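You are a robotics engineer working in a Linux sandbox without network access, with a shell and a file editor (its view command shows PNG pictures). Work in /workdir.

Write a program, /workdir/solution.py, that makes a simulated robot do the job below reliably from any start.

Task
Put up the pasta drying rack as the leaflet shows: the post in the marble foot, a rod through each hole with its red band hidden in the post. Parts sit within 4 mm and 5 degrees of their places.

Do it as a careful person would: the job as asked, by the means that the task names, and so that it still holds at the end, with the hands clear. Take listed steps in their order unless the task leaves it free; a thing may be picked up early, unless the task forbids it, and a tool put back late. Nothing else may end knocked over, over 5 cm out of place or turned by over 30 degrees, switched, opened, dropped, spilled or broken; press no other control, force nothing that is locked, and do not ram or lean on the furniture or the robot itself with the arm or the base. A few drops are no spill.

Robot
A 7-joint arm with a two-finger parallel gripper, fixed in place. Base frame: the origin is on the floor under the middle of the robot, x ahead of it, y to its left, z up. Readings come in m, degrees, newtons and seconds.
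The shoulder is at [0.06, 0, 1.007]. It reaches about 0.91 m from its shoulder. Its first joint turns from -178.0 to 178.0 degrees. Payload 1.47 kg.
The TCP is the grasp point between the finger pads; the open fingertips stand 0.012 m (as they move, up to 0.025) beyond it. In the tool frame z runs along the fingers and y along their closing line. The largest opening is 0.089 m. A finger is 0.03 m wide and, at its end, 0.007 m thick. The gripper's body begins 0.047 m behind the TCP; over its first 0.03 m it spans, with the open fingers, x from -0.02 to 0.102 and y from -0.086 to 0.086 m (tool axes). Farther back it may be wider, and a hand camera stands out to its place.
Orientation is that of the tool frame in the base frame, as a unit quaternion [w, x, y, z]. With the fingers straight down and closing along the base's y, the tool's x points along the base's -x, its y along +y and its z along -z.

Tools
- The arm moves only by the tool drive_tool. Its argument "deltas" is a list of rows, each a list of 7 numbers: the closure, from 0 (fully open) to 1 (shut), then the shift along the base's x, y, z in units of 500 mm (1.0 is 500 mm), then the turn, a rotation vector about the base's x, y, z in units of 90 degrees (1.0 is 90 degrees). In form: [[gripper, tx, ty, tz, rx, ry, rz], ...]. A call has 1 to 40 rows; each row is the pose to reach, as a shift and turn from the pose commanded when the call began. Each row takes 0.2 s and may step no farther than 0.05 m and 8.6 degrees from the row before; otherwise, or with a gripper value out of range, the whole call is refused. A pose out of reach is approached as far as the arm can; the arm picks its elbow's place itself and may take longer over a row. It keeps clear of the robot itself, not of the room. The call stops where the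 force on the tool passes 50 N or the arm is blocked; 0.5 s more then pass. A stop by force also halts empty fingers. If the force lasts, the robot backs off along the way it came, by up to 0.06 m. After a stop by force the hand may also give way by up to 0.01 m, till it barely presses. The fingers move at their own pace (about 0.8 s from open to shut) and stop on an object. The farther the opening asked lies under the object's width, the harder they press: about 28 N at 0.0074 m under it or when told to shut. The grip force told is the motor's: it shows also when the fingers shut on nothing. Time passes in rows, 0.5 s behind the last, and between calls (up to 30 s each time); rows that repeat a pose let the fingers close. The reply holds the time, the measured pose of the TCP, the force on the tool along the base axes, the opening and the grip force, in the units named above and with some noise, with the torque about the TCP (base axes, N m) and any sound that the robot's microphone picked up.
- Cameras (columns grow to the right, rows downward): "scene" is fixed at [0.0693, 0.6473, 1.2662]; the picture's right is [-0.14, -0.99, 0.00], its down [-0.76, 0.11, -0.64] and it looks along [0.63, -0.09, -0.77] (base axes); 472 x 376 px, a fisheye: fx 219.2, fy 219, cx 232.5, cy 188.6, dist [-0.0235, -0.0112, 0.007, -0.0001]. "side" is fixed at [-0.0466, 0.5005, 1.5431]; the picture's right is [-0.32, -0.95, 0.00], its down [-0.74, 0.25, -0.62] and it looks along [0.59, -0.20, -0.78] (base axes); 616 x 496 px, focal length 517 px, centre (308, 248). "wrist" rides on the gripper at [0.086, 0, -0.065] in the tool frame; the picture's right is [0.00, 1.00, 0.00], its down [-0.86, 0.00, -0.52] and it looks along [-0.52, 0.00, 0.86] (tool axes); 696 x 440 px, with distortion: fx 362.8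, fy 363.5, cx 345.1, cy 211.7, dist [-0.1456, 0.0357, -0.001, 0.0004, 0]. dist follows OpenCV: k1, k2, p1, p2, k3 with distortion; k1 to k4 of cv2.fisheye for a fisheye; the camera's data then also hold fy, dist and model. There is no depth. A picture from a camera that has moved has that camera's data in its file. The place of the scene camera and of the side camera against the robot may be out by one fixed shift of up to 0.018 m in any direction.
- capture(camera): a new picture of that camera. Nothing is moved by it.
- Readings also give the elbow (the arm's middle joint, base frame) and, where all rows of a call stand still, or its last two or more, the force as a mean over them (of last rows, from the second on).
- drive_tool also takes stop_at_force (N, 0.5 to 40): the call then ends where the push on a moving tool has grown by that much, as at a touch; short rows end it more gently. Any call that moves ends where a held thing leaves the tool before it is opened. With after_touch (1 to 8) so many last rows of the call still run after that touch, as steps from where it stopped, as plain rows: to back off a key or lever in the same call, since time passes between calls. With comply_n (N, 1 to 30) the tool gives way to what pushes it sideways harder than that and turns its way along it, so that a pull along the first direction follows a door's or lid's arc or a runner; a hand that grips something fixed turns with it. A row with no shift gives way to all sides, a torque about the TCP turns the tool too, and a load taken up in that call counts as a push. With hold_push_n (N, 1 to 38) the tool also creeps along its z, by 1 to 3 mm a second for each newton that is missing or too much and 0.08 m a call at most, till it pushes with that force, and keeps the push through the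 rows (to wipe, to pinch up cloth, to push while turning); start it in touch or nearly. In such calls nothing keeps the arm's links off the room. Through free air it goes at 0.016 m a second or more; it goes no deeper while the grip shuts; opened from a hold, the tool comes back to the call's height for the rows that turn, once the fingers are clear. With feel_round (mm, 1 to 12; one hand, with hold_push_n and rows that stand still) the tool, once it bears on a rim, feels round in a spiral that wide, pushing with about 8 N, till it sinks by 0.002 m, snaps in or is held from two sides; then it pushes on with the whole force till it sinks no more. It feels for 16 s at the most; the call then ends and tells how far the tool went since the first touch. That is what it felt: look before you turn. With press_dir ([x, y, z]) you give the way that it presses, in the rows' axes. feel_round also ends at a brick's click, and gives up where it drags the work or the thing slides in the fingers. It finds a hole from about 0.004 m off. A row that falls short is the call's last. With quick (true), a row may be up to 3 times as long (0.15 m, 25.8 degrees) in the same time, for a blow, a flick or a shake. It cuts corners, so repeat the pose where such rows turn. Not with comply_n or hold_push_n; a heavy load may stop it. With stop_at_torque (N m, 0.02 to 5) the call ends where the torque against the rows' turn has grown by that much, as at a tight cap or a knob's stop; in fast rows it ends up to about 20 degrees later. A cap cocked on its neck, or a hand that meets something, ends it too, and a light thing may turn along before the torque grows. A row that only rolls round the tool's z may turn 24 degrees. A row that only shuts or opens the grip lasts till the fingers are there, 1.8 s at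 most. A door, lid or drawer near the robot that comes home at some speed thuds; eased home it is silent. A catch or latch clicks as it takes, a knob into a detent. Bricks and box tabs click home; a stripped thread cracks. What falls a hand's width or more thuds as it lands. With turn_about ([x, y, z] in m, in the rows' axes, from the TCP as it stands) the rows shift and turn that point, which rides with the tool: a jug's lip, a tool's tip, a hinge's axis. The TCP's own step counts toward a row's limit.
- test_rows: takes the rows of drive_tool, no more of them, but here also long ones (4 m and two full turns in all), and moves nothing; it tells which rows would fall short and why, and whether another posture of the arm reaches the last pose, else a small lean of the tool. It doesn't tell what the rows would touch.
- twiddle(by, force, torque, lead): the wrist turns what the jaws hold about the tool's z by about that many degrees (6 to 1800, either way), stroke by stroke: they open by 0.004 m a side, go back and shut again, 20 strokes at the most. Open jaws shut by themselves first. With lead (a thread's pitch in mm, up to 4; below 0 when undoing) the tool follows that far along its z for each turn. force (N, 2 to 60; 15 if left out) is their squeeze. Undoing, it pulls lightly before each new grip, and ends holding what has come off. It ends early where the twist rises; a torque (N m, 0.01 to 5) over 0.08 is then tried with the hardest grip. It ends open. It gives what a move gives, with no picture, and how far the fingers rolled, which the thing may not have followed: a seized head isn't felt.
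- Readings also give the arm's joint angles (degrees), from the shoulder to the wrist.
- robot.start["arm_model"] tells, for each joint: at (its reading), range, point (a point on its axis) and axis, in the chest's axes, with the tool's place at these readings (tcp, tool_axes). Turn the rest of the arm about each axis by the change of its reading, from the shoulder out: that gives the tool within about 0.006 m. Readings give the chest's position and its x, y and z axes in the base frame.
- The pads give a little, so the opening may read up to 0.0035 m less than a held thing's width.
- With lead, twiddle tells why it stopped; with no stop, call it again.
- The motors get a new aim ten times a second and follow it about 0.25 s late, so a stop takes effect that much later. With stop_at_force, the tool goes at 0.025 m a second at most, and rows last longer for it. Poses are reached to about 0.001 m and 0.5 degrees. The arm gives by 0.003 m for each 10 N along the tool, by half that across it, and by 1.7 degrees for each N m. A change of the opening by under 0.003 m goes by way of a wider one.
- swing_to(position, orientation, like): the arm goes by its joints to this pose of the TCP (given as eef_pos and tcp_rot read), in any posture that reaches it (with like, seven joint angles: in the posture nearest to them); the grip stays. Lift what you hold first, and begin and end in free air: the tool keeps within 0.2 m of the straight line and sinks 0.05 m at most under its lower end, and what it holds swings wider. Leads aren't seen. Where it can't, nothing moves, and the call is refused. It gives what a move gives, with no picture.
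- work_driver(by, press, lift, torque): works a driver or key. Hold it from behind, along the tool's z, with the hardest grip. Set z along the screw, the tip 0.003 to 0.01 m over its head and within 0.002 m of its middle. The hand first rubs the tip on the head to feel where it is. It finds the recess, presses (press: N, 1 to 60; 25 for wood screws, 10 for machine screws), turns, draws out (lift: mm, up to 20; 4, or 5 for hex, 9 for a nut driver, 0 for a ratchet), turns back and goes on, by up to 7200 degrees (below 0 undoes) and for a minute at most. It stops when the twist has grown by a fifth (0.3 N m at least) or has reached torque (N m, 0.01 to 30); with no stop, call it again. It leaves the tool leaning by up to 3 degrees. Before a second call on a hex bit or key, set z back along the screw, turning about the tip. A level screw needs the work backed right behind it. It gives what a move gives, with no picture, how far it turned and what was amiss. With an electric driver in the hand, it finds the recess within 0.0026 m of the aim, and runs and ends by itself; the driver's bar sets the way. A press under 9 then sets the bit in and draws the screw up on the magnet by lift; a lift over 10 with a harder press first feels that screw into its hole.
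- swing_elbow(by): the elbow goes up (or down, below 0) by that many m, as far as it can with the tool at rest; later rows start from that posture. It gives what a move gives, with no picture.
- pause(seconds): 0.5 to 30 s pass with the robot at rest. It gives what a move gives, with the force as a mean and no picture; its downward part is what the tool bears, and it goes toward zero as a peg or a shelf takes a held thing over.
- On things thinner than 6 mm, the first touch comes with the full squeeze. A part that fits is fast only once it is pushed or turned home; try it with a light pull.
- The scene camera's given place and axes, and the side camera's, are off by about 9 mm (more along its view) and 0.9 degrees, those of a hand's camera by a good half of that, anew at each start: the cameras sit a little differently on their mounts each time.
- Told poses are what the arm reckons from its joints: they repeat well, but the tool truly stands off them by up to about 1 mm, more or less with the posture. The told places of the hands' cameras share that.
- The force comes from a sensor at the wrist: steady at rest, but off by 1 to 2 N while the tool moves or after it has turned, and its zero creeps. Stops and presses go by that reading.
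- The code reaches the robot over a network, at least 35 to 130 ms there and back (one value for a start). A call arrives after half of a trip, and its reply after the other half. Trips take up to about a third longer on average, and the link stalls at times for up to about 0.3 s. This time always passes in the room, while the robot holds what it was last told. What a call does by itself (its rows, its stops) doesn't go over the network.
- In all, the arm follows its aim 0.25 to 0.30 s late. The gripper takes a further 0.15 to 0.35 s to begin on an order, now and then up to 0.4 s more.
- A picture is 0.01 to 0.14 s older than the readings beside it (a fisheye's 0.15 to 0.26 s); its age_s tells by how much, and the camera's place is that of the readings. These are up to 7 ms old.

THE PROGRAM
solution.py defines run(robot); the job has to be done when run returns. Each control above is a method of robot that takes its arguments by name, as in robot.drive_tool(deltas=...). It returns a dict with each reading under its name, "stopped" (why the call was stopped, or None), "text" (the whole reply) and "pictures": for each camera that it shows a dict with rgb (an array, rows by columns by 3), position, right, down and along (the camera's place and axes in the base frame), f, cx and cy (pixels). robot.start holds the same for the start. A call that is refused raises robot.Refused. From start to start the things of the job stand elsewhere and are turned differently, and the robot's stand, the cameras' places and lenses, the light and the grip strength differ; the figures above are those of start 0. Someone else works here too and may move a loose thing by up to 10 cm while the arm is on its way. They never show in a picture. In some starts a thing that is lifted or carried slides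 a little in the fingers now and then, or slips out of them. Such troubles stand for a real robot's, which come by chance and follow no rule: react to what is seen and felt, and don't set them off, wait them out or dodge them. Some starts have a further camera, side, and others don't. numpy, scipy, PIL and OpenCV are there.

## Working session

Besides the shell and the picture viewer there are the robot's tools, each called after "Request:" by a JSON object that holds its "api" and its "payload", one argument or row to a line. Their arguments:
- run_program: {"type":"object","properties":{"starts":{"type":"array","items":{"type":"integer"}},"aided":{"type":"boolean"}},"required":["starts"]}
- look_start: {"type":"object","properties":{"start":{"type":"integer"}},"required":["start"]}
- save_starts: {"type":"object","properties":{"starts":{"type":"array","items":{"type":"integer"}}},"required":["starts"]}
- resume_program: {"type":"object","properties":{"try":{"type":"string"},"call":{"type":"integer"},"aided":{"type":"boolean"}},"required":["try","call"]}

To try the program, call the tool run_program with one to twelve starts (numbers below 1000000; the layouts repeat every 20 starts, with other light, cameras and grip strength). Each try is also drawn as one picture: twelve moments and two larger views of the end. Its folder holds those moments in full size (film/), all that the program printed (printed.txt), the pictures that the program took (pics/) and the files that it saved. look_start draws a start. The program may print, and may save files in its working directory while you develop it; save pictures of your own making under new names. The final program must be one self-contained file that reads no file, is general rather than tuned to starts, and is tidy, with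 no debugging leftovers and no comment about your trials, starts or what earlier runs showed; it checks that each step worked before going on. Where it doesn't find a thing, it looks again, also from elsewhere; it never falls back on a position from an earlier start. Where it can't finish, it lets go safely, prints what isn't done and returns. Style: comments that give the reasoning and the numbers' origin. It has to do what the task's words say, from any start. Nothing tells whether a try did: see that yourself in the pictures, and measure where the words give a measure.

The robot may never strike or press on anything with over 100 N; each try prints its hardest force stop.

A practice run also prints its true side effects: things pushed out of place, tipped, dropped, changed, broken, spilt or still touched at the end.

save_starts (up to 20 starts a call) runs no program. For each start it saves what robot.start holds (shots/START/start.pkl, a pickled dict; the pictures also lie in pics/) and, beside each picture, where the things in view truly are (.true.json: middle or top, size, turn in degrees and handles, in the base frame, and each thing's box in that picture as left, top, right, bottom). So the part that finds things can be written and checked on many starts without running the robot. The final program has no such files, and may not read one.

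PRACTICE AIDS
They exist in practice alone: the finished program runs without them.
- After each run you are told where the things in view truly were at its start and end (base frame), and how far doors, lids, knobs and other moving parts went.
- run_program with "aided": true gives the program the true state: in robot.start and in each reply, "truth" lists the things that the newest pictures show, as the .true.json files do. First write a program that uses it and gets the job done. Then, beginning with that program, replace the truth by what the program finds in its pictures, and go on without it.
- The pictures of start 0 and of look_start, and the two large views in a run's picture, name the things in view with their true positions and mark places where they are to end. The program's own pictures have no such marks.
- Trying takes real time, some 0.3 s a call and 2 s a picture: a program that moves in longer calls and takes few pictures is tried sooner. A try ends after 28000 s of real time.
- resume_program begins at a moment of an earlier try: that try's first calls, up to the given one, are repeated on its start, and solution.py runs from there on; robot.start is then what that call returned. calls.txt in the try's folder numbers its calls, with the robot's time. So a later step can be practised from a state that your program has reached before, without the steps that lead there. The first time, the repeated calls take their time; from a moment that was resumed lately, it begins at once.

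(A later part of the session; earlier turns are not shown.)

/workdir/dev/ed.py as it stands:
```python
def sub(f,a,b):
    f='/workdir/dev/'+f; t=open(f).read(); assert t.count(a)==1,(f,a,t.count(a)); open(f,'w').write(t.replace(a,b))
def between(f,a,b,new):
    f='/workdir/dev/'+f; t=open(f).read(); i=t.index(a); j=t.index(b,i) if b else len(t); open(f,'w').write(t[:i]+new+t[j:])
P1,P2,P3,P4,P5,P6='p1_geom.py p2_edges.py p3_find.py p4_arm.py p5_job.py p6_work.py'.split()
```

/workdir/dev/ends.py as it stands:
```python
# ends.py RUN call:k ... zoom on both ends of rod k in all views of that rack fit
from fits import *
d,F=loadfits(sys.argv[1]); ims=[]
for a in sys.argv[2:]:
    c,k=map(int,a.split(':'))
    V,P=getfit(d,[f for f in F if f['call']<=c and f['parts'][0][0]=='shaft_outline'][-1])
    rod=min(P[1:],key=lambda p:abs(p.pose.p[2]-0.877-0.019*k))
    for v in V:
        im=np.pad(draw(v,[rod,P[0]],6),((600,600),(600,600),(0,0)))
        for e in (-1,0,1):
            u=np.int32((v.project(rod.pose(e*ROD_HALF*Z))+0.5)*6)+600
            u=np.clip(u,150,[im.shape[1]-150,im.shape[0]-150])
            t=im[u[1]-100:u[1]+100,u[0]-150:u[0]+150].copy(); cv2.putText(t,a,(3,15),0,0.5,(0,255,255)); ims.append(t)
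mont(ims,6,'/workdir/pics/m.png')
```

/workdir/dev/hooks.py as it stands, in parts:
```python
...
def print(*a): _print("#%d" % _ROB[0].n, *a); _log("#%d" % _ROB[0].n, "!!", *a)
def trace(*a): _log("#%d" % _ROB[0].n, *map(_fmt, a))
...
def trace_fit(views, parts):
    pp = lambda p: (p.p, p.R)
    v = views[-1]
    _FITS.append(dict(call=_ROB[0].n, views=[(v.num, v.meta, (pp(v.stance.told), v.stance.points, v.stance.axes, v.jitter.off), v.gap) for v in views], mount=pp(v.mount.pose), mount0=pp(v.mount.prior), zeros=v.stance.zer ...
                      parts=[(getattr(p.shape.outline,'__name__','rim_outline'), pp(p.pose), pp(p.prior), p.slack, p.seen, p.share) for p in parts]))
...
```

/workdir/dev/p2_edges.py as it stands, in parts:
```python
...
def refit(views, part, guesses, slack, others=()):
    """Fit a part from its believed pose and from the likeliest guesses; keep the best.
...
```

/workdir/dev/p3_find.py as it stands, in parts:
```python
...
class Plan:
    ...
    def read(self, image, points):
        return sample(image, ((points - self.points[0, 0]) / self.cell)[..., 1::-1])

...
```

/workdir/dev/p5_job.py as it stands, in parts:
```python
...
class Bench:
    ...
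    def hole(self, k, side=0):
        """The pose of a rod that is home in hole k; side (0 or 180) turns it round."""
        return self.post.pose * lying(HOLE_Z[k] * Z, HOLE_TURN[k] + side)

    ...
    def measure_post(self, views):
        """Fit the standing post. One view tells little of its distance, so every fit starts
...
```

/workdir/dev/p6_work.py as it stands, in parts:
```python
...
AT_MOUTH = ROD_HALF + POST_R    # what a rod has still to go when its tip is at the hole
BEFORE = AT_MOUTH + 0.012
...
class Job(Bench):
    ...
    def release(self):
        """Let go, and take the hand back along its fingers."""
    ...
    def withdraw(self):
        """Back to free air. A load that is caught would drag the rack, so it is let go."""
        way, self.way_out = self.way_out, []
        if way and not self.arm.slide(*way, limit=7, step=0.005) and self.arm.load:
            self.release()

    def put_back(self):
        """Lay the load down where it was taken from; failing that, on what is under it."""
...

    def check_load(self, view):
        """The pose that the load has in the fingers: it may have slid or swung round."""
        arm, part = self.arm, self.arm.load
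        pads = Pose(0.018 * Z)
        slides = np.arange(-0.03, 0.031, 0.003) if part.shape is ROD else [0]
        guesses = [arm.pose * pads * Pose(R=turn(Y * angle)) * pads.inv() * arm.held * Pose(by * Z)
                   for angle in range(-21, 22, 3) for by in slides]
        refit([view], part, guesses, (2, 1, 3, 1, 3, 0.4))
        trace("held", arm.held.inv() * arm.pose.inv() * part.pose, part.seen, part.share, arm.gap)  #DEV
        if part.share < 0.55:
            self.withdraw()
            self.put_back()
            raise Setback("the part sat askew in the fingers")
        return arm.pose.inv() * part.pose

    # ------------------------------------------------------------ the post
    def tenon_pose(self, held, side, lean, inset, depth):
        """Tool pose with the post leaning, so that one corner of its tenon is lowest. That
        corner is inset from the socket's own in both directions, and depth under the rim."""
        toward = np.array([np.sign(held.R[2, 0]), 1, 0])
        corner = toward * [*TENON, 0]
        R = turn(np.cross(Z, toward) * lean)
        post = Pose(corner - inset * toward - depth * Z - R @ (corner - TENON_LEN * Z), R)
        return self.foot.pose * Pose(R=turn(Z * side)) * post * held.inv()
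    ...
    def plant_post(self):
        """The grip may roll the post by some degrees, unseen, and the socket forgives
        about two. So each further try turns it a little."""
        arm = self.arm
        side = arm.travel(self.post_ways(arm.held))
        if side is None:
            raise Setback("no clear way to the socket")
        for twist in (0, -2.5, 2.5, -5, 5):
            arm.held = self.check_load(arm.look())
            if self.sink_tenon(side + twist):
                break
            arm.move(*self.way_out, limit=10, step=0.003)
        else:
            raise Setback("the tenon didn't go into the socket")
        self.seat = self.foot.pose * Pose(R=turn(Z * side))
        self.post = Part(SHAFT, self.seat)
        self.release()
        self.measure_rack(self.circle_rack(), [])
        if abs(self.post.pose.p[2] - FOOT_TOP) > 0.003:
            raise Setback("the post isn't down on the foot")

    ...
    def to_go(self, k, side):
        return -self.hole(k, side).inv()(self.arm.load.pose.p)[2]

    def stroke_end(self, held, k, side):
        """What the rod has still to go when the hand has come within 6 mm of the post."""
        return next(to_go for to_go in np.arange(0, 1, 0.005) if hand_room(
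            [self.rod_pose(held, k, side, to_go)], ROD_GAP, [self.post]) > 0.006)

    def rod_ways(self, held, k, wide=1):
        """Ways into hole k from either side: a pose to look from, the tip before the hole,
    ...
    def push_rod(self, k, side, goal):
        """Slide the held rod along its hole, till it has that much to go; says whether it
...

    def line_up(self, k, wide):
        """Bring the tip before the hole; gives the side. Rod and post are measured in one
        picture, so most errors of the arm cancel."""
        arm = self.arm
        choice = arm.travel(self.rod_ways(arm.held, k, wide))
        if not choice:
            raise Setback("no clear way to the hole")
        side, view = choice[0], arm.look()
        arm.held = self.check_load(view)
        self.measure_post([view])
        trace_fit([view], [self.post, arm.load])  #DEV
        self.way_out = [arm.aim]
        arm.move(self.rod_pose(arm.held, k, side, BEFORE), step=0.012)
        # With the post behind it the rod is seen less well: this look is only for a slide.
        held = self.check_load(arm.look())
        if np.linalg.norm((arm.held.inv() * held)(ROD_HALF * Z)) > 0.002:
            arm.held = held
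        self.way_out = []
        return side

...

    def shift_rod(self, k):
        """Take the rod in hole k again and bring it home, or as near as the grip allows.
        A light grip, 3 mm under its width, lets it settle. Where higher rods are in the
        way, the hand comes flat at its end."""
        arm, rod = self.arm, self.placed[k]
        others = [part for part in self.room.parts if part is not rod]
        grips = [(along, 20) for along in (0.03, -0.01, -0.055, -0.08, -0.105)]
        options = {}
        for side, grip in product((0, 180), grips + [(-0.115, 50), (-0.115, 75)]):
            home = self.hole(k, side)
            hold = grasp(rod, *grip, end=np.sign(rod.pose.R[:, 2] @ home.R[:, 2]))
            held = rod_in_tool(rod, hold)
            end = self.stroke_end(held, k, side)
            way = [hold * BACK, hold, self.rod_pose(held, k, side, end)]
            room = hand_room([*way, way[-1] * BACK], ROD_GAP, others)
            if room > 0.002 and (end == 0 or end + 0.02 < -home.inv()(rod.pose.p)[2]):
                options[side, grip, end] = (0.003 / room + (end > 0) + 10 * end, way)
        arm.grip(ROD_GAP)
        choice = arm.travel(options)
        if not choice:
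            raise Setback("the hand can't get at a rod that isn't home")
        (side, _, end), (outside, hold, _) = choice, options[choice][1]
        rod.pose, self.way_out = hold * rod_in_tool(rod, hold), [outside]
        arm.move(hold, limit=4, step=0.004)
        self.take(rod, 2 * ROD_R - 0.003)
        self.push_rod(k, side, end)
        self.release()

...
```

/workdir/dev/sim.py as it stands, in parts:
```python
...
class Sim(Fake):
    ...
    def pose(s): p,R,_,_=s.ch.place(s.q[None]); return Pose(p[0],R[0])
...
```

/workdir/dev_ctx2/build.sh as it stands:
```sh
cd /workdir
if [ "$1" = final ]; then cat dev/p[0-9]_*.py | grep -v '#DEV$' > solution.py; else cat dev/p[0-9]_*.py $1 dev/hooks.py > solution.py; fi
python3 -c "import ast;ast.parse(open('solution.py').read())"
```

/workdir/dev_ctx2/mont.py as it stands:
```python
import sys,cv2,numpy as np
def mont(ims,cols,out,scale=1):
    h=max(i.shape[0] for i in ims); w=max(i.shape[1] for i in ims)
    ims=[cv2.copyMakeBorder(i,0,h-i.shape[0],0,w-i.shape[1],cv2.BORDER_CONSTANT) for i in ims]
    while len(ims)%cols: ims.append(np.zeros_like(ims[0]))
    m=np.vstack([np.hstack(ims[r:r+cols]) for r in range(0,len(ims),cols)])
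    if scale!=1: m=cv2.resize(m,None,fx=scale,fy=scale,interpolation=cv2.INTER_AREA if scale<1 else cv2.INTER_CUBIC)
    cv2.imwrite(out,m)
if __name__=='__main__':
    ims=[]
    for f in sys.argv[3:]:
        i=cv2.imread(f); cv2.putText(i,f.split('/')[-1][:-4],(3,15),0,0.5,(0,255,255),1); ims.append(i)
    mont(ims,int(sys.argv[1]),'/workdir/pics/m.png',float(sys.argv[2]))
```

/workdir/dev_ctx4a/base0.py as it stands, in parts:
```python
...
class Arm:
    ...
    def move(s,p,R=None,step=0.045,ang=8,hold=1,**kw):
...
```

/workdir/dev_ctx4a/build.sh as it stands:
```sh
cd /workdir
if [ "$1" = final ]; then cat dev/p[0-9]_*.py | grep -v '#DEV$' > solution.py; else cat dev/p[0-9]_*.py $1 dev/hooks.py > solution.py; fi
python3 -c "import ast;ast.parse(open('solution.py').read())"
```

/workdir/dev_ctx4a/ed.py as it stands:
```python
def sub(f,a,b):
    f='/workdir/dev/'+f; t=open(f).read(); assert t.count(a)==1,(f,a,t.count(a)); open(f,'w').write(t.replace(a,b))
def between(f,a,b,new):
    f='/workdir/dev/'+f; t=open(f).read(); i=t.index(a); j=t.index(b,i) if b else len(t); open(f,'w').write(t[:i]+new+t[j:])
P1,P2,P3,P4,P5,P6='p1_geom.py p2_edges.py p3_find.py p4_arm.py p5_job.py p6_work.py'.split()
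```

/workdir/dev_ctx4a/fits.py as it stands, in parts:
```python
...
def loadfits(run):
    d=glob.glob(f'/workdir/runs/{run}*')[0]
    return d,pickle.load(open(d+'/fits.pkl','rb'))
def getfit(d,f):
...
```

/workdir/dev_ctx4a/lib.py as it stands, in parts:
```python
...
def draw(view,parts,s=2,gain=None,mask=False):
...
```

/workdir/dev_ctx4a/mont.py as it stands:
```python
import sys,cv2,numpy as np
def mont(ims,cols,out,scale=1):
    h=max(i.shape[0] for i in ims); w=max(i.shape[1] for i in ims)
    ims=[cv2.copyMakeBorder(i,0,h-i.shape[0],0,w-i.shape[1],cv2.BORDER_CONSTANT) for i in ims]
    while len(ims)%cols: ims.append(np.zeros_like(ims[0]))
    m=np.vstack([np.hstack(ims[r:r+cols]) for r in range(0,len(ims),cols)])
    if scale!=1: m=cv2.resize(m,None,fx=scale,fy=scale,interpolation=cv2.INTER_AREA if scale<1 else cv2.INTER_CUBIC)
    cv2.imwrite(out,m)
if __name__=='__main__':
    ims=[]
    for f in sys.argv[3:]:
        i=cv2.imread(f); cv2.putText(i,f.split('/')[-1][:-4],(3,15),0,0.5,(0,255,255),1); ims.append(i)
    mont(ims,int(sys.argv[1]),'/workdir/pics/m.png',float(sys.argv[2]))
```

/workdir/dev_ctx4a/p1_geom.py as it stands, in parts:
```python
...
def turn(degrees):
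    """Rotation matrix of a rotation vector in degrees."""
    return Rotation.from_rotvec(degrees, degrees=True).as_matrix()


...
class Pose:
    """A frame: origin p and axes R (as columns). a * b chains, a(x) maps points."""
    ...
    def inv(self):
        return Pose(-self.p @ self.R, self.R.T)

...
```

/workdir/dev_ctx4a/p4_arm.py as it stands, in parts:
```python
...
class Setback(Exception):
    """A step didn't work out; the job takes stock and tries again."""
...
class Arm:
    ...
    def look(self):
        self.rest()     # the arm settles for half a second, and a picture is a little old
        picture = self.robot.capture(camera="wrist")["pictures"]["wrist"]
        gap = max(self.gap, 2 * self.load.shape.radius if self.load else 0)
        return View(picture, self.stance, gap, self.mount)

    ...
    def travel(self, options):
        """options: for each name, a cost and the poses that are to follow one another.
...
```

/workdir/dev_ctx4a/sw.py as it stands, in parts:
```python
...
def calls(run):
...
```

```bash
cd /workdir/dev; cat > /tmp/e.py <<'E'
from ed import *
between(P6,'    def check_load(self, view):','    # ------------------------------------------------------------ the post','''    def see_load(self, view, others=()):
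        """The pose that the load has in the fingers, where it may have swung round, sunk or
        slid lengthwise; None if it isn't recognised."""
        arm, part = self.arm, self.arm.load
        pads = Pose(0.018 * Z)
        guesses = [arm.pose * pads * Pose(sunk * Z, turn(Y * angle)) * pads.inv() * arm.held
                   * Pose(slid * Z) for angle in range(-21, 22, 3)
                   for sunk in np.linspace(-0.003, 0.009, 5) for slid in np.linspace(-0.008, 0.008, 5)]
        refit([view], part, guesses, (2, 1, 3, 1, 3, 0.4), others)
        trace("held", arm.held.inv() * arm.pose.inv() * part.pose, part.seen, part.share, arm.gap)  #DEV
        return arm.pose.inv() * part.pose if part.share > 0.6 else None

    def check_load(self, view):
        held = self.see_load(view)
        if not held:
            self.withdraw()
            self.put_back()
            raise Setback("the part sat askew in the fingers")
        self.arm.held = held

''')
between(P6,'    def line_up(self, k, wide):','    def shift_rod','''    def sight_hole(self, k, wide):
        """Go to look at hole k, and give the side. Rod and post are measured in one picture,
        so most errors of the arm cancel."""
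        arm = self.arm
        choice = arm.travel(self.rod_ways(arm.held, k, wide))
        if not choice:
            raise Setback("no clear way to the hole")
        view = arm.look()
        self.check_load(view)
        self.measure_post([view])
        trace_fit([view], [self.post, arm.load])  #DEV
        return choice[0]

    def on_line(self, k, within):
        """Whether the held rod is seen to point at hole k, or to run through it."""
        arm, rod = self.arm, self.arm.load
        if not self.see_load(arm.look(), [self.post]):
            return False
        trace("on line", rod.pose.inv()(self.hole(k).p) * 1000)  #DEV
        return np.hypot(*rod.pose.inv()(self.hole(k).p)[:2]) < within

    def thread_rod(self, k):
        """The rod may shift in the fingers at any time, so it is looked at before the push,
        and again before it is let go. One that binds 0.025 m deep or more hangs there
        safely, and can be taken afresh. Else it is drawn back for another try."""
        arm = self.arm
        for wide in (1, 1.3, 1.15, 1):
            side = self.sight_hole(k, wide)
            tool = partial(self.rod_pose, arm.held, k, side)
            arm.move(tool(BEFORE), step=0.012)
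            if self.on_line(k, 0.003):
                arm.move(tool(AT_MOUTH + 0.006))
                self.push_rod(k, side, self.stroke_end(arm.held, k, side))
                threaded = self.to_go(k, side) < AT_MOUTH - 0.025 and self.on_line(k, 0.006)
                if threaded or not self.push_rod(k, side, BEFORE):
                    self.placed[k] = arm.load
                    self.release()
                    return
            arm.move(tool(BEFORE + 0.01, up=0.03))
        raise Setback("the rod doesn't find its hole")

''')
E
PYTHONPATH=. python3 /tmp/e.py; cd ..; (python3 dev/sim.py -j 3 > /tmp/a.txt 2>&1 &  python3 dev/sim.py 5 > /tmp/b.txt 2>&1; wait); cat /tmp/a.txt /tmp/b.txt | grep -v ^left | uniq; sh dev/build.sh; sed -n 36,44p runs/012_start30/calls.txt | cut -c1-150
```

```text
== start 3 8 rods Traceback (most recent call last):
  File "/workdir/dev/sim.py", line 64, in <module>
    run(R)
    ~~~^^^
  File "/workdir/dev/p6_work.py", line 438, in run
    job.work()
    ~~~~~~~~^^
  File "/workdir/dev/p6_work.py", line 403, in work
    self.plant_post()
    ~~~~~~~~~~~~~~~^^
  File "/workdir/dev/p6_work.py", line 198, in plant_post
    if self.sink_tenon(side + twist):
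       ~~~~~~~~~~~~~~~^^^^^^^^^^^^^^
  File "/workdir/dev/p6_work.py", line 173, in sink_tenon
    self.way_out = [tool(3, 0.002, -0.01), tool(7, 0.004, -0.04)]
                    ~~~~^^^^^^^^^^^^^^^^^
  File "/workdir/dev/p6_work.py", line 117, in tenon_pose
    toward = np.array([np.sign(held.R[2, 0]), 1, 0])
                               ^^^^^^
AttributeError: 'NoneType' object has no attribute 'R'
== start 5 8 rods Traceback (most recent call last):
  File "/workdir/dev/sim.py", line 64, in <module>
    run(R)
    ~~~^^^
  File "/workdir/dev/p6_work.py", line 438, in run
    job.work()
    ~~~~~~~~^^
  File "/workdir/dev/p6_work.py", line 403, in work
    self.plant_post()
    ~~~~~~~~~~~~~~~^^
  File "/workdir/dev/p6_work.py", line 198, in plant_post
    if self.sink_tenon(side + twist):
       ~~~~~~~~~~~~~~~^^^^^^^^^^^^^^
  File "/workdir/dev/p6_work.py", line 173, in sink_tenon
    self.way_out = [tool(3, 0.002, -0.01), tool(7, 0.004, -0.04)]
                    ~~~~^^^^^^^^^^^^^^^^^
  File "/workdir/dev/p6_work.py", line 117, in tenon_pose
    toward = np.array([np.sign(held.R[2, 0]), 1, 0])
                               ^^^^^^
AttributeError: 'NoneType' object has no attribute 'R'
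36 49.8 s drive_tool
37 51.6 s swing_to
38 52.7 s pause
39 52.8 s capture
40 53.9 s swing_to
41 55.0 s pause
42 55.1 s capture
43 58.2 s swing_to
44 59.3 s pause
```

```bash
cd /workdir/dev; cat > /tmp/e.py <<'E'
from ed import *
sub(P6,"            arm.held = self.check_load(arm.look())\n","            self.check_load(arm.look())\n")
sub(P6,'''            arm.move(tool(BEFORE), step=0.012)
''','''            self.way_out = [arm.aim]
            arm.move(tool(BEFORE), step=0.012)
            self.way_out = []
''')
E
PYTHONPATH=. python3 /tmp/e.py; cd ..; (python3 dev/sim.py -j 3 > /tmp/a.txt 2>&1 &  python3 dev/sim.py 5 > /tmp/b.txt 2>&1; wait); cat /tmp/a.txt /tmp/b.txt | grep -v ^left | uniq; sh dev/build.sh
```

```text
== start 3 8 rods The rack is up.
   calls 316 deg 6513 {1: 28, 'max': 2.75, 2: 20, 3: 4} cpu 68
== start 5 8 rods The rack is up.
   calls 290 deg 7423 {1: 30, 'max': 1.62, 2: 20, 3: 2} cpu 53
```

Request:
{"api": "resume_program", "payload": {
  "try": "012_start30",
  "call": 36
}}

```text
start 30: the program ran to its end; ended at 1153 s after 481 calls; force stops 0; side effects: none; picture: runs/013_start30/film.png
truly, at the start (base frame, m): rack post middle [0.677, 0.118, 0.758], turned -45.0 degrees; drying rod middle [0.196, 0.579, 0.758], turned -47.0 degrees; drying rod middle [0.227, 0.546, 0.758], turned -47.0 degrees; drying rod middle [0.257, 0.513, 0.758], turned -47.0 degrees; drying rod middle [0.288, 0.48, 0.758], turned -47.0 degrees; drying rod middle [0.54, 0.259, 0.758], turned -48.0 degrees; drying rod middle [0.57, 0.225, 0.758], turned -48.0 degrees; drying rod middle [0.6, 0.192, 0.758], turned -48.0 degrees; drying rod middle [0.63, 0.158, 0.758], turned -48.0 degrees; rod rest middle [0.243, 0.529, 0.748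], turned -47.0 degrees; marble foot middle [0.463, 0.407, 0.756], turned -45.0 degrees; rod rest middle [0.586, 0.208, 0.748], turned -48.0 degrees
truly, at the end (base frame, m): rack post middle [0.463, 0.407, 0.889], turned 135.0 degrees; drying rod middle [0.463, 0.407, 1.009], turned 24.0 degrees; drying rod middle [0.463, 0.405, 0.971], turned -22.0 degrees; drying rod middle [0.464, 0.407, 0.933], turned 113.0 degrees; drying rod middle [0.464, 0.407, 0.895], turned -112.0 degrees; drying rod middle [0.465, 0.406, 0.876], turned -134.0 degrees; drying rod middle [0.464, 0.407, 0.914], turned 91.0 degrees; drying rod middle [0.463, 0.406, 0.952], turned -44.0 degrees; drying rod middle [0.463, 0.405, 0.99], turned 0.0 degrees; marble foot middle [0.463, 0.407, 0.756], turned -45.0 degrees; rod rest middle [0.243, 0.529, 0.748], turned -47.0 degrees
#264 Setback: the rod doesn't find its hole.
#479 The rack is up.
#479 real 1751 cpu 91 pics 85
```

```bash
cd /workdir; grep -E "resumed|mount|survey|held|touch|on line|!!|JAM|sits" runs/013_start30/trace.txt | cut -c1-130 | awk '{ if ($2=="sits") printf "%s k%s %s | ", $1,$3,$6; else print}'
```

```text
resumed ['stopped', 'text', 'time_s', 'eef_pos', 'tcp_rot', 'wrist_force', 'moment', 'finger_gap', 'grip_force', 'joint angles', '
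#7 survey <461.1 419.6 779.0 | 0.00 -0.00 46.04> <670.1 383.9 740.0 | 0.00 0.00 -9.71> 8 [0.6517 0.2705 0.7846]
#22 mount <-6.5 -5.5 3.1 | 0.35 -0.26 0.34> [0 0.04 0.04 -0.07 0.03 -0 0] <463.2 407.3 771.7 | -0.00 0.00 45.16> [1 0.87 0.91 0.91
#38 held <-0.9 -0.4 0.0 | -0.54 -0.16 -0.64> 86 0.814 0.0357
#45 touch 0.0022 sunk 0.0035 [1.4 -0.1 0.3]
#48 held <-0.1 -0.5 0.1 | -0.22 0.06 -0.71> 86 0.9302 0.0357
#55 touch 0.0016 sunk 0.0026 [0.1 0 1]
#58 held <0.9 -1.8 0.0 | -0.92 -0.45 -0.51> 86 0.9302 0.0361
#65 touch 0.0019 sunk 0.0239 [-0.1 -0.1 0.6]
#88 held <-1.5 -0.5 -0.8 | 0.02 -1.49 0.00> 49 0.9592 0.0118
#91 held <0.0 -0.2 -0.1 | 0.12 -0.01 0.00> 50 0.88 0.0118
#91 on line [1.01 0.7193 160]
#97 held <0.2 -0.2 0.2 | 0.08 0.18 -0.00> 17 0.65 0.0118
#97 on line [-0.2156 0.1874 0.041]
#103 k0 -0.5847] | #113 held <0.3 0.0 -1.2 | -0.02 -0.15 0.00> 51 0.9608 0.0118
#116 held <0.0 -0.0 0.1 | -0.01 0.05 0.00> 51 0.8431 0.0118
#116 on line [0.2854 0.2102 160]
#122 held <-0.0 -0.0 0.2 | -0.04 0.09 0.00> 18 0.7 0.0118
#122 on line [-0.7877 -0.0179 -0.5875]
#128 k1 -1.429] | #139 k1 -1.014] | #151 held <-4.0 -0.1 -0.3 | 0.06 -3.43 0.00> 50 0.96 0.0118
#154 held <0.0 0.0 0.0 | -0.01 0.02 -0.00> 50 0.82 0.0118
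#154 on line [1.866 0.2034 159.7]
#160 held <0.2 -0.2 0.2 | 0.07 0.20 -0.00> 17 0.6 0.0118
#167 held <0.0 0.0 -0.0 | 0.00 -0.02 0.00> 50 0.92 0.0118
#170 held <-0.0 0.0 0.2 | -0.04 0.11 -0.00> 50 0.82 0.0118
#170 on line [-0.0553 -0.277 159.9]
#176 held <0.4 -0.1 0.2 | 0.04 0.21 0.00> 18 0.65 0.0118
#176 on line [-0.1174 0.6673 -0.4718]
#182 k2 -1.162] | #193 k2 -0.8134] | #207 held <0.6 -0.4 -0.8 | -0.01 -0.15 -0.00> 50 0.96 0.0118
#210 held <-0.0 -0.1 0.0 | 0.03 -0.00 0.00> 50 0.84 0.0118
#210 on line [0.1005 -0.7321 160.4]
#216 held <0.1 -0.1 0.0 | 0.10 0.17 -0.00> 17 0.6 0.0118
#223 held <0.1 -0.1 -0.1 | 0.07 0.08 0.00> 50 0.98 0.0118
#226 held <-0.0 -0.0 0.2 | -0.03 0.13 -0.00> 50 0.76 0.0118
#226 on line [-0.481 -0.9082 159.1]
#232 held <-0.0 -0.1 0.2 | 0.00 0.13 -0.00> 17 0.6 0.0118
#239 held <-0.0 -0.1 0.1 | 0.02 -0.00 -0.00> 50 0.94 0.0118
#242 held <-0.0 0.1 0.0 | -0.04 -0.02 -0.00> 50 0.88 0.0118
#242 on line [0.6716 -0.6759 160]
#248 held <0.1 -0.2 0.3 | 0.04 0.29 -0.00> 17 0.6 0.0118
#255 held <-0.0 0.1 -0.0 | -0.06 0.01 0.00> 50 0.94 0.0118
#258 held <-0.0 -0.1 0.1 | 0.03 0.07 -0.00> 50 0.86 0.0118
#258 on line [0.5516 0.5324 159.3]
#260 JAM 3 <0.3 -0.6 -139.1 | 0.25 0.08 -0.00> [0.4 0.2 -2.6]
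#264 !! Setback: the rod doesn't find its hole.
#277 k0 -1.066] | #277 k1 -0.4727] | #277 k2 -0.3883] | #284 held <-2.8 0.0 0.1 | -0.02 -2.17 -0.00> 50 0.92 0.0118
#287 held <-0.0 -0.2 -0.0 | 0.06 -0.04 0.00> 50 0.84 0.0118
#287 on line [0.7253 0.9178 160.7]
#293 held <-17.1 -1.2 -2.7 | 0.57 -18.92 0.06> 33 0.7879 0.0118
#293 on line [17 1.416 -2.254]
#300 held <0.1 -0.1 -0.3 | 0.08 -0.06 0.00> 50 0.94 0.0118
#303 held <0.0 0.1 0.2 | -0.04 0.12 -0.00> 50 0.88 0.0118
#303 on line [-0.1035 -0.1331 160]
#309 held <0.3 -0.2 0.1 | 0.07 0.14 0.00> 17 0.6 0.0118
#316 held <-0.2 -0.1 0.1 | 0.05 -0.21 0.00> 50 0.92 0.0118
#319 held <-0.0 0.1 0.2 | -0.07 0.10 0.00> 50 0.86 0.0118
#319 on line [0.1245 -0.0305 160.3]
#325 held <0.5 -0.0 -0.0 | 0.02 0.19 0.00> 19 0.65 0.0118
#325 on line [-1.063 0.4888 0.2558]
#331 k3 -0.7455] | #341 held <0.8 -0.7 -1.0 | -0.06 -0.07 -0.00> 50 0.86 0.0118
#344 held <0.0 -0.2 -0.1 | 0.12 -0.04 -0.00> 51 0.902 0.0118
#344 on line [0.3678 0.462 159.8]
#350 held <0.4 -0.1 -0.3 | 0.14 0.05 -0.00> 18 0.7 0.0118
#350 on line [-0.5299 -0.3214 -0.1601]
#356 k4 -1.982] | #366 k4 1.002] | #380 held <0.8 -0.7 -1.5 | 0.08 -0.38 0.00> 50 0.92 0.0118
#383 held <0.0 -0.1 0.1 | 0.01 0.11 -0.00> 50 0.9 0.0118
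#383 on line [-1.484 0.959 160.4]
#389 held <0.1 -0.0 -0.1 | 0.02 -0.06 -0.00> 17 0.8 0.0118
#389 on line [-0.0604 0.1366 0.5951]
#395 k5 -1.179] | #405 k5 0.9453] | #416 held <0.3 -0.3 -0.9 | -0.03 -0.09 0.00> 51 0.9216 0.0118
#419 held <0.0 0.0 -0.1 | 0.01 -0.04 -0.00> 50 0.92 0.0118
#419 on line [0.2385 -0.3333 160.7]
#425 held <-0.2 0.3 -0.9 | -0.13 0.65 0.00> 18 0.9 0.0118
#425 on line [-2.167 -0.9566 2.417]
#431 k6 11.15] | #441 k6 0.7381] | #453 held <0.7 -0.3 -1.6 | 0.01 -0.25 -0.00> 50 0.94 0.0118
#456 held <-0.0 -0.0 0.1 | -0.01 0.04 0.00> 51 0.8627 0.0118
#456 on line [-0.5271 1.234 159.5]
#462 held <0.2 0.2 0.0 | -0.10 0.07 0.00> 17 0.85 0.0118
#462 on line [-0.8698 0.4392 0.3421]
#467 k7 0.0519] | #473 k0 -1.484] | #473 k1 -0.1729] | #473 k2 -0.0764] | #473 k3 -0.3581] | #473 k4 1.057] | #473 k5 2.312] | #473 k6 2.018] | #473 k7 -1.786] | #476 k5 1.688] | #479 k6 0.9883] | #479 !! The rack is up.
#479 !! real 1751 cpu 91 pics 85
```

```bash
cd /workdir
python3 dev/fits.py 013_start30 3 0.9 216 293 425 2>&1 | tail -3; ls runs/013_start30/pics | grep png | head -12 | tr '\n' ' '; python3 dev/fits.py 013_start30 | head -2 | cut -c1-80; python3 dev/ends.py 012_start24 $(grep "sits 2" runs/012_start24/trace.txt | head -2 | awk '{print substr($1,2)":2"}') ; cp pics/m.png pics/a.png; python3 dev/ends.py 012_start26 154:2 $(grep "sits 0" runs/012_start26/trace.txt | head -1 | awk '{print substr($1,2)":0"}'); cp pics/m.png pics/b.png; python3 dev/mont.py 1 1 pics/a.png pics/b.png; grep -B1 "sits 2" runs/012_start2[46]/trace.txt | head -12 | cut -c1-140; grep mount runs/012_start2[46]/trace.txt | cut -c1-170
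```

```text
047_wrist.png 051_wrist.png 055_wrist.png 059_wrist.png 062_wrist.png 066_wrist.png 069_wrist.png 073_wrist.png 077_wrist.png 082_wrist.png 093_wrist.png 106_wrist.png 4 [1] [('rim_', 33, 1.0), ('rim_', 60, 1.0), ('rim_', 60, 0.97)]
4 [1] [('foot', 80, 1.0)]
runs/012_start24/trace.txt-#131 post <-0.0 0.2 -0.3 | 0.09 0.04 0.01> [464.1 407 772.1] 146 0.7945
runs/012_start24/trace.txt:#131    sits 2 [0.0064 -0.0882 -1.399] 0.261 61 0.8689
--
runs/012_start24/trace.txt-#142 post <0.2 -0.3 -0.1 | 0.08 0.13 0.12> [463.6 407.2 772.3] 120 0.8417
runs/012_start24/trace.txt:#142    sits 2 [-0.5155 -0.4054 -0.9634] 0.0269 61 0.8197
--
runs/012_start24/trace.txt-#302    sits 1 [1.183 0.5639 0.7763] 0.1766 75 0.84
runs/012_start24/trace.txt:#302    sits 2 [0.7982 -0.0036 0.6203] -0.2747 72 0.8056
--
runs/012_start26/trace.txt-#154 post <-0.9 0.5 -0.1 | 0.04 -0.08 0.02> [464.3 477.5 772] 146 0.8425
runs/012_start26/trace.txt:#154    sits 2 [0.1328 -0.3227 -0.8961] 0.0847 61 0.8361
--
runs/012_start24/trace.txt:#22 mount <0.8 -3.5 14.0 | 0.50 -0.09 0.49> [0 0.07 -0.01 -0.08 -0.03 -0.03 0] <463.7 406.8 771.8 | -0.00 0.00 44.91> [1 0.92 0.93 0.95 0.95 0.
runs/012_start26/trace.txt:#22 mount <2.4 1.7 -0.1 | -0.05 0.28 0.07> [-0 0.13 -0.16 -0.12 -0.02 -0.11 0] <463.6 477.5 771.8 | -0.00 0.00 44.92> [1 0.86 0.93 0.96 0.96 0.
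```

View /workdir/pics/m.png

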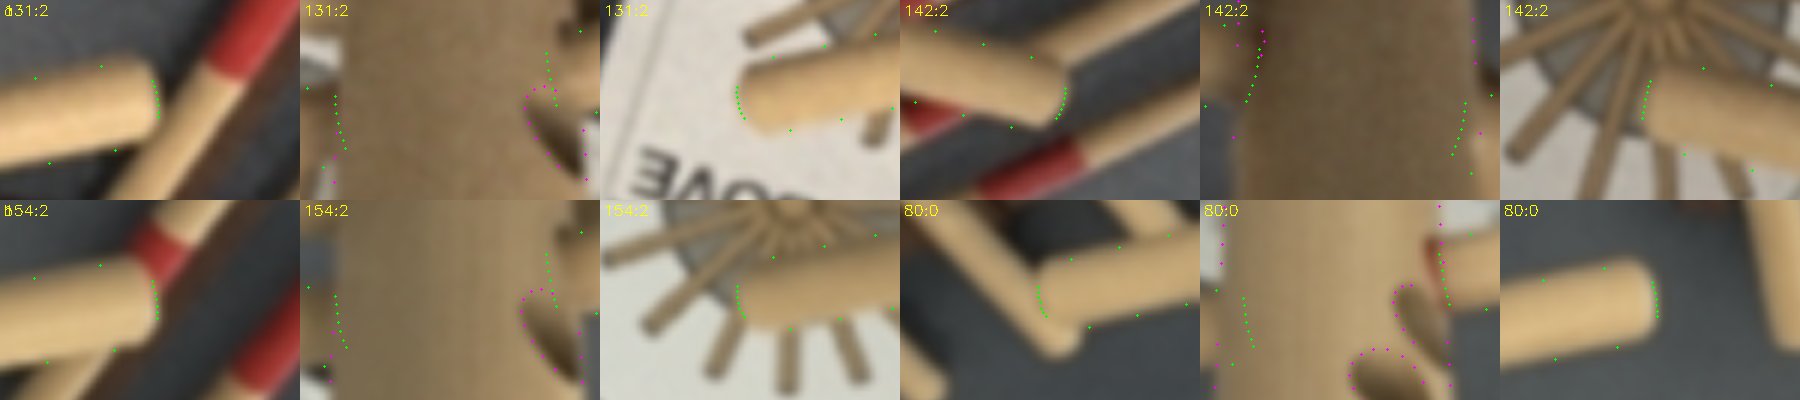

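```bash
cd /workdir; cat > dev/shifts.py <<'E'
import glob,re,sys,numpy as np
sys.path.insert(0,'dev'); from sw import calls
R=[]
for d in sorted(glob.glob('runs/0*')):
    if d[5:8] not in sys.argv[1:]: continue
    L=open(d+'/trace.txt').read().split('\n'); C={c['n']:c for c in calls(d[5:])}
    for i,l in enumerate(L):
        m=re.match(r'#(\d+) travel \[(\d+) \[(\S+) (\d+)\] 0\]',l)
        if not m or 'sits' not in L[i-1] or (d[5:8]=='012' and int(m[1])>260): continue
        b=float(L[i-1].split()[5][:-1]); s=1 if m[2]=='0' else -1
        try:
            p=next(x for x in L[i:i+4] if 'pushed' in x); a=float(next(x for x in L[i:i+9] if 'sits' in x).split()[5][:-1])
        except StopIteration: continue
        n=int(p.split()[0][1:]); mv=(C[n+2]['eef_pos']-C[n-1]['eef_pos'])[:2]*1000
        R.append((s*b,s*a,np.linalg.norm(mv),float(m[3]),s*(a-b)))
R=np.array(sorted(R)); np.set_printoptions(precision=2,suppress=True,linewidth=220)
R=R[abs(R[:,0])<10]
print(R.T[[0,1,2]]); print(len(R),'after: mean',R[:,1].mean(),'sd',R[:,1].std(),'sd of (moved rod - moved tool)',(abs(R[:,4])-R[:,2]).std(),(abs(R[:,4])-R[:,2]).mean(),'sd (tool - asked)',(R[:,2]-abs(R[:,0])).std(),(R[:,2]-abs(R[:,0])).mean())
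E
python3 dev/shifts.py 011 012 013; python3 - <<'E'
import sys; sys.path.insert(0,'dev')
from fits import *
d,F=loadfits('013_start30'); ims=[]
for c in (216,293,425):
    f=[f for f in F if f['call']<=c][-1]
    V,P=getfit(d,f); ims.append(draw(V[0],P,1.5)[:,200:850])
mont(ims,3,'pics/m.png')
E
```

```text
[[-4.69 -4.66 -3.99 -3.47 -2.98 -2.94 -2.9  -2.76 -2.51 -2.5  -2.21 -2.21 -2.07 -2.04 -2.01 -1.93 -1.7  -1.69 -1.63 -1.61 -1.6  -1.58 -1.42 -1.33 -1.29 -1.15  1.03  1.06  1.08  1.12  1.14  1.16  1.18  1.22  1.27  1.27
   1.29  1.32  1.33  1.34  1.38  1.4   1.42  1.42  1.43  1.43  1.44  1.49  1.5   1.51  1.53  1.56  1.6   1.65  1.75  1.93  1.98  2.12  2.14  2.19  2.23  2.27  2.3   2.39  2.59  2.61  2.79  2.83  2.9   3.01  3.24  3.47
   3.79]
 [-0.22  3.05 -0.4  -0.5   0.37  1.69 -0.4   1.32 -0.9   0.92  2.3   0.6   0.44 -0.09 -2.9  -0.12 -0.77  1.05  0.6   2.61  1.4   0.88 -0.36 -0.13  0.7  -0.48  3.47 -0.11  0.95 -0.86  0.55  0.81 -0.95  0.37 -0.46  1.27
  -0.76  0.31 -0.21 -0.   -0.12  0.96 -1.69  0.04  1.01  0.48  1.56 -1.04  0.06  0.26  1.1  -1.6  -0.25 -0.97  0.   -0.69 -1.   -1.05 -0.68  0.21  0.08 -0.39  0.07 -0.88 -1.42  2.83 -2.25  3.24  0.47 -0.34 -4.66 -2.94
  -0.2 ]
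 [ 4.52  5.1   3.68  3.4   2.61  3.36  2.64  2.57  2.2   2.3   2.6   2.21  2.08  1.99  1.75  2.62  1.9   1.94  1.17  1.68  2.64  2.42  1.75  1.41  1.3   1.4   1.56  1.94  0.72  1.49  1.61  2.37  1.88  1.75  1.2   2.55
   1.72  2.25  1.26  1.94  1.33  1.39  2.12  1.75  1.3   1.58  1.22  2.14  1.2   2.1   1.2   1.8   2.06  1.73  3.51  2.04  2.97  2.16  2.45  2.2   2.64  2.82  2.73  3.01  2.67  2.69  3.49  2.91  3.4   3.6   3.4   3.42
   3.64]]
73 after: mean 0.07226027397260276 sd 1.3582435077076798 sd of (moved rod - moved tool) 1.2089392896030067 0.0687996809063805 sd (tool - asked) 0.4373840409169201 0.2629153875867702
```

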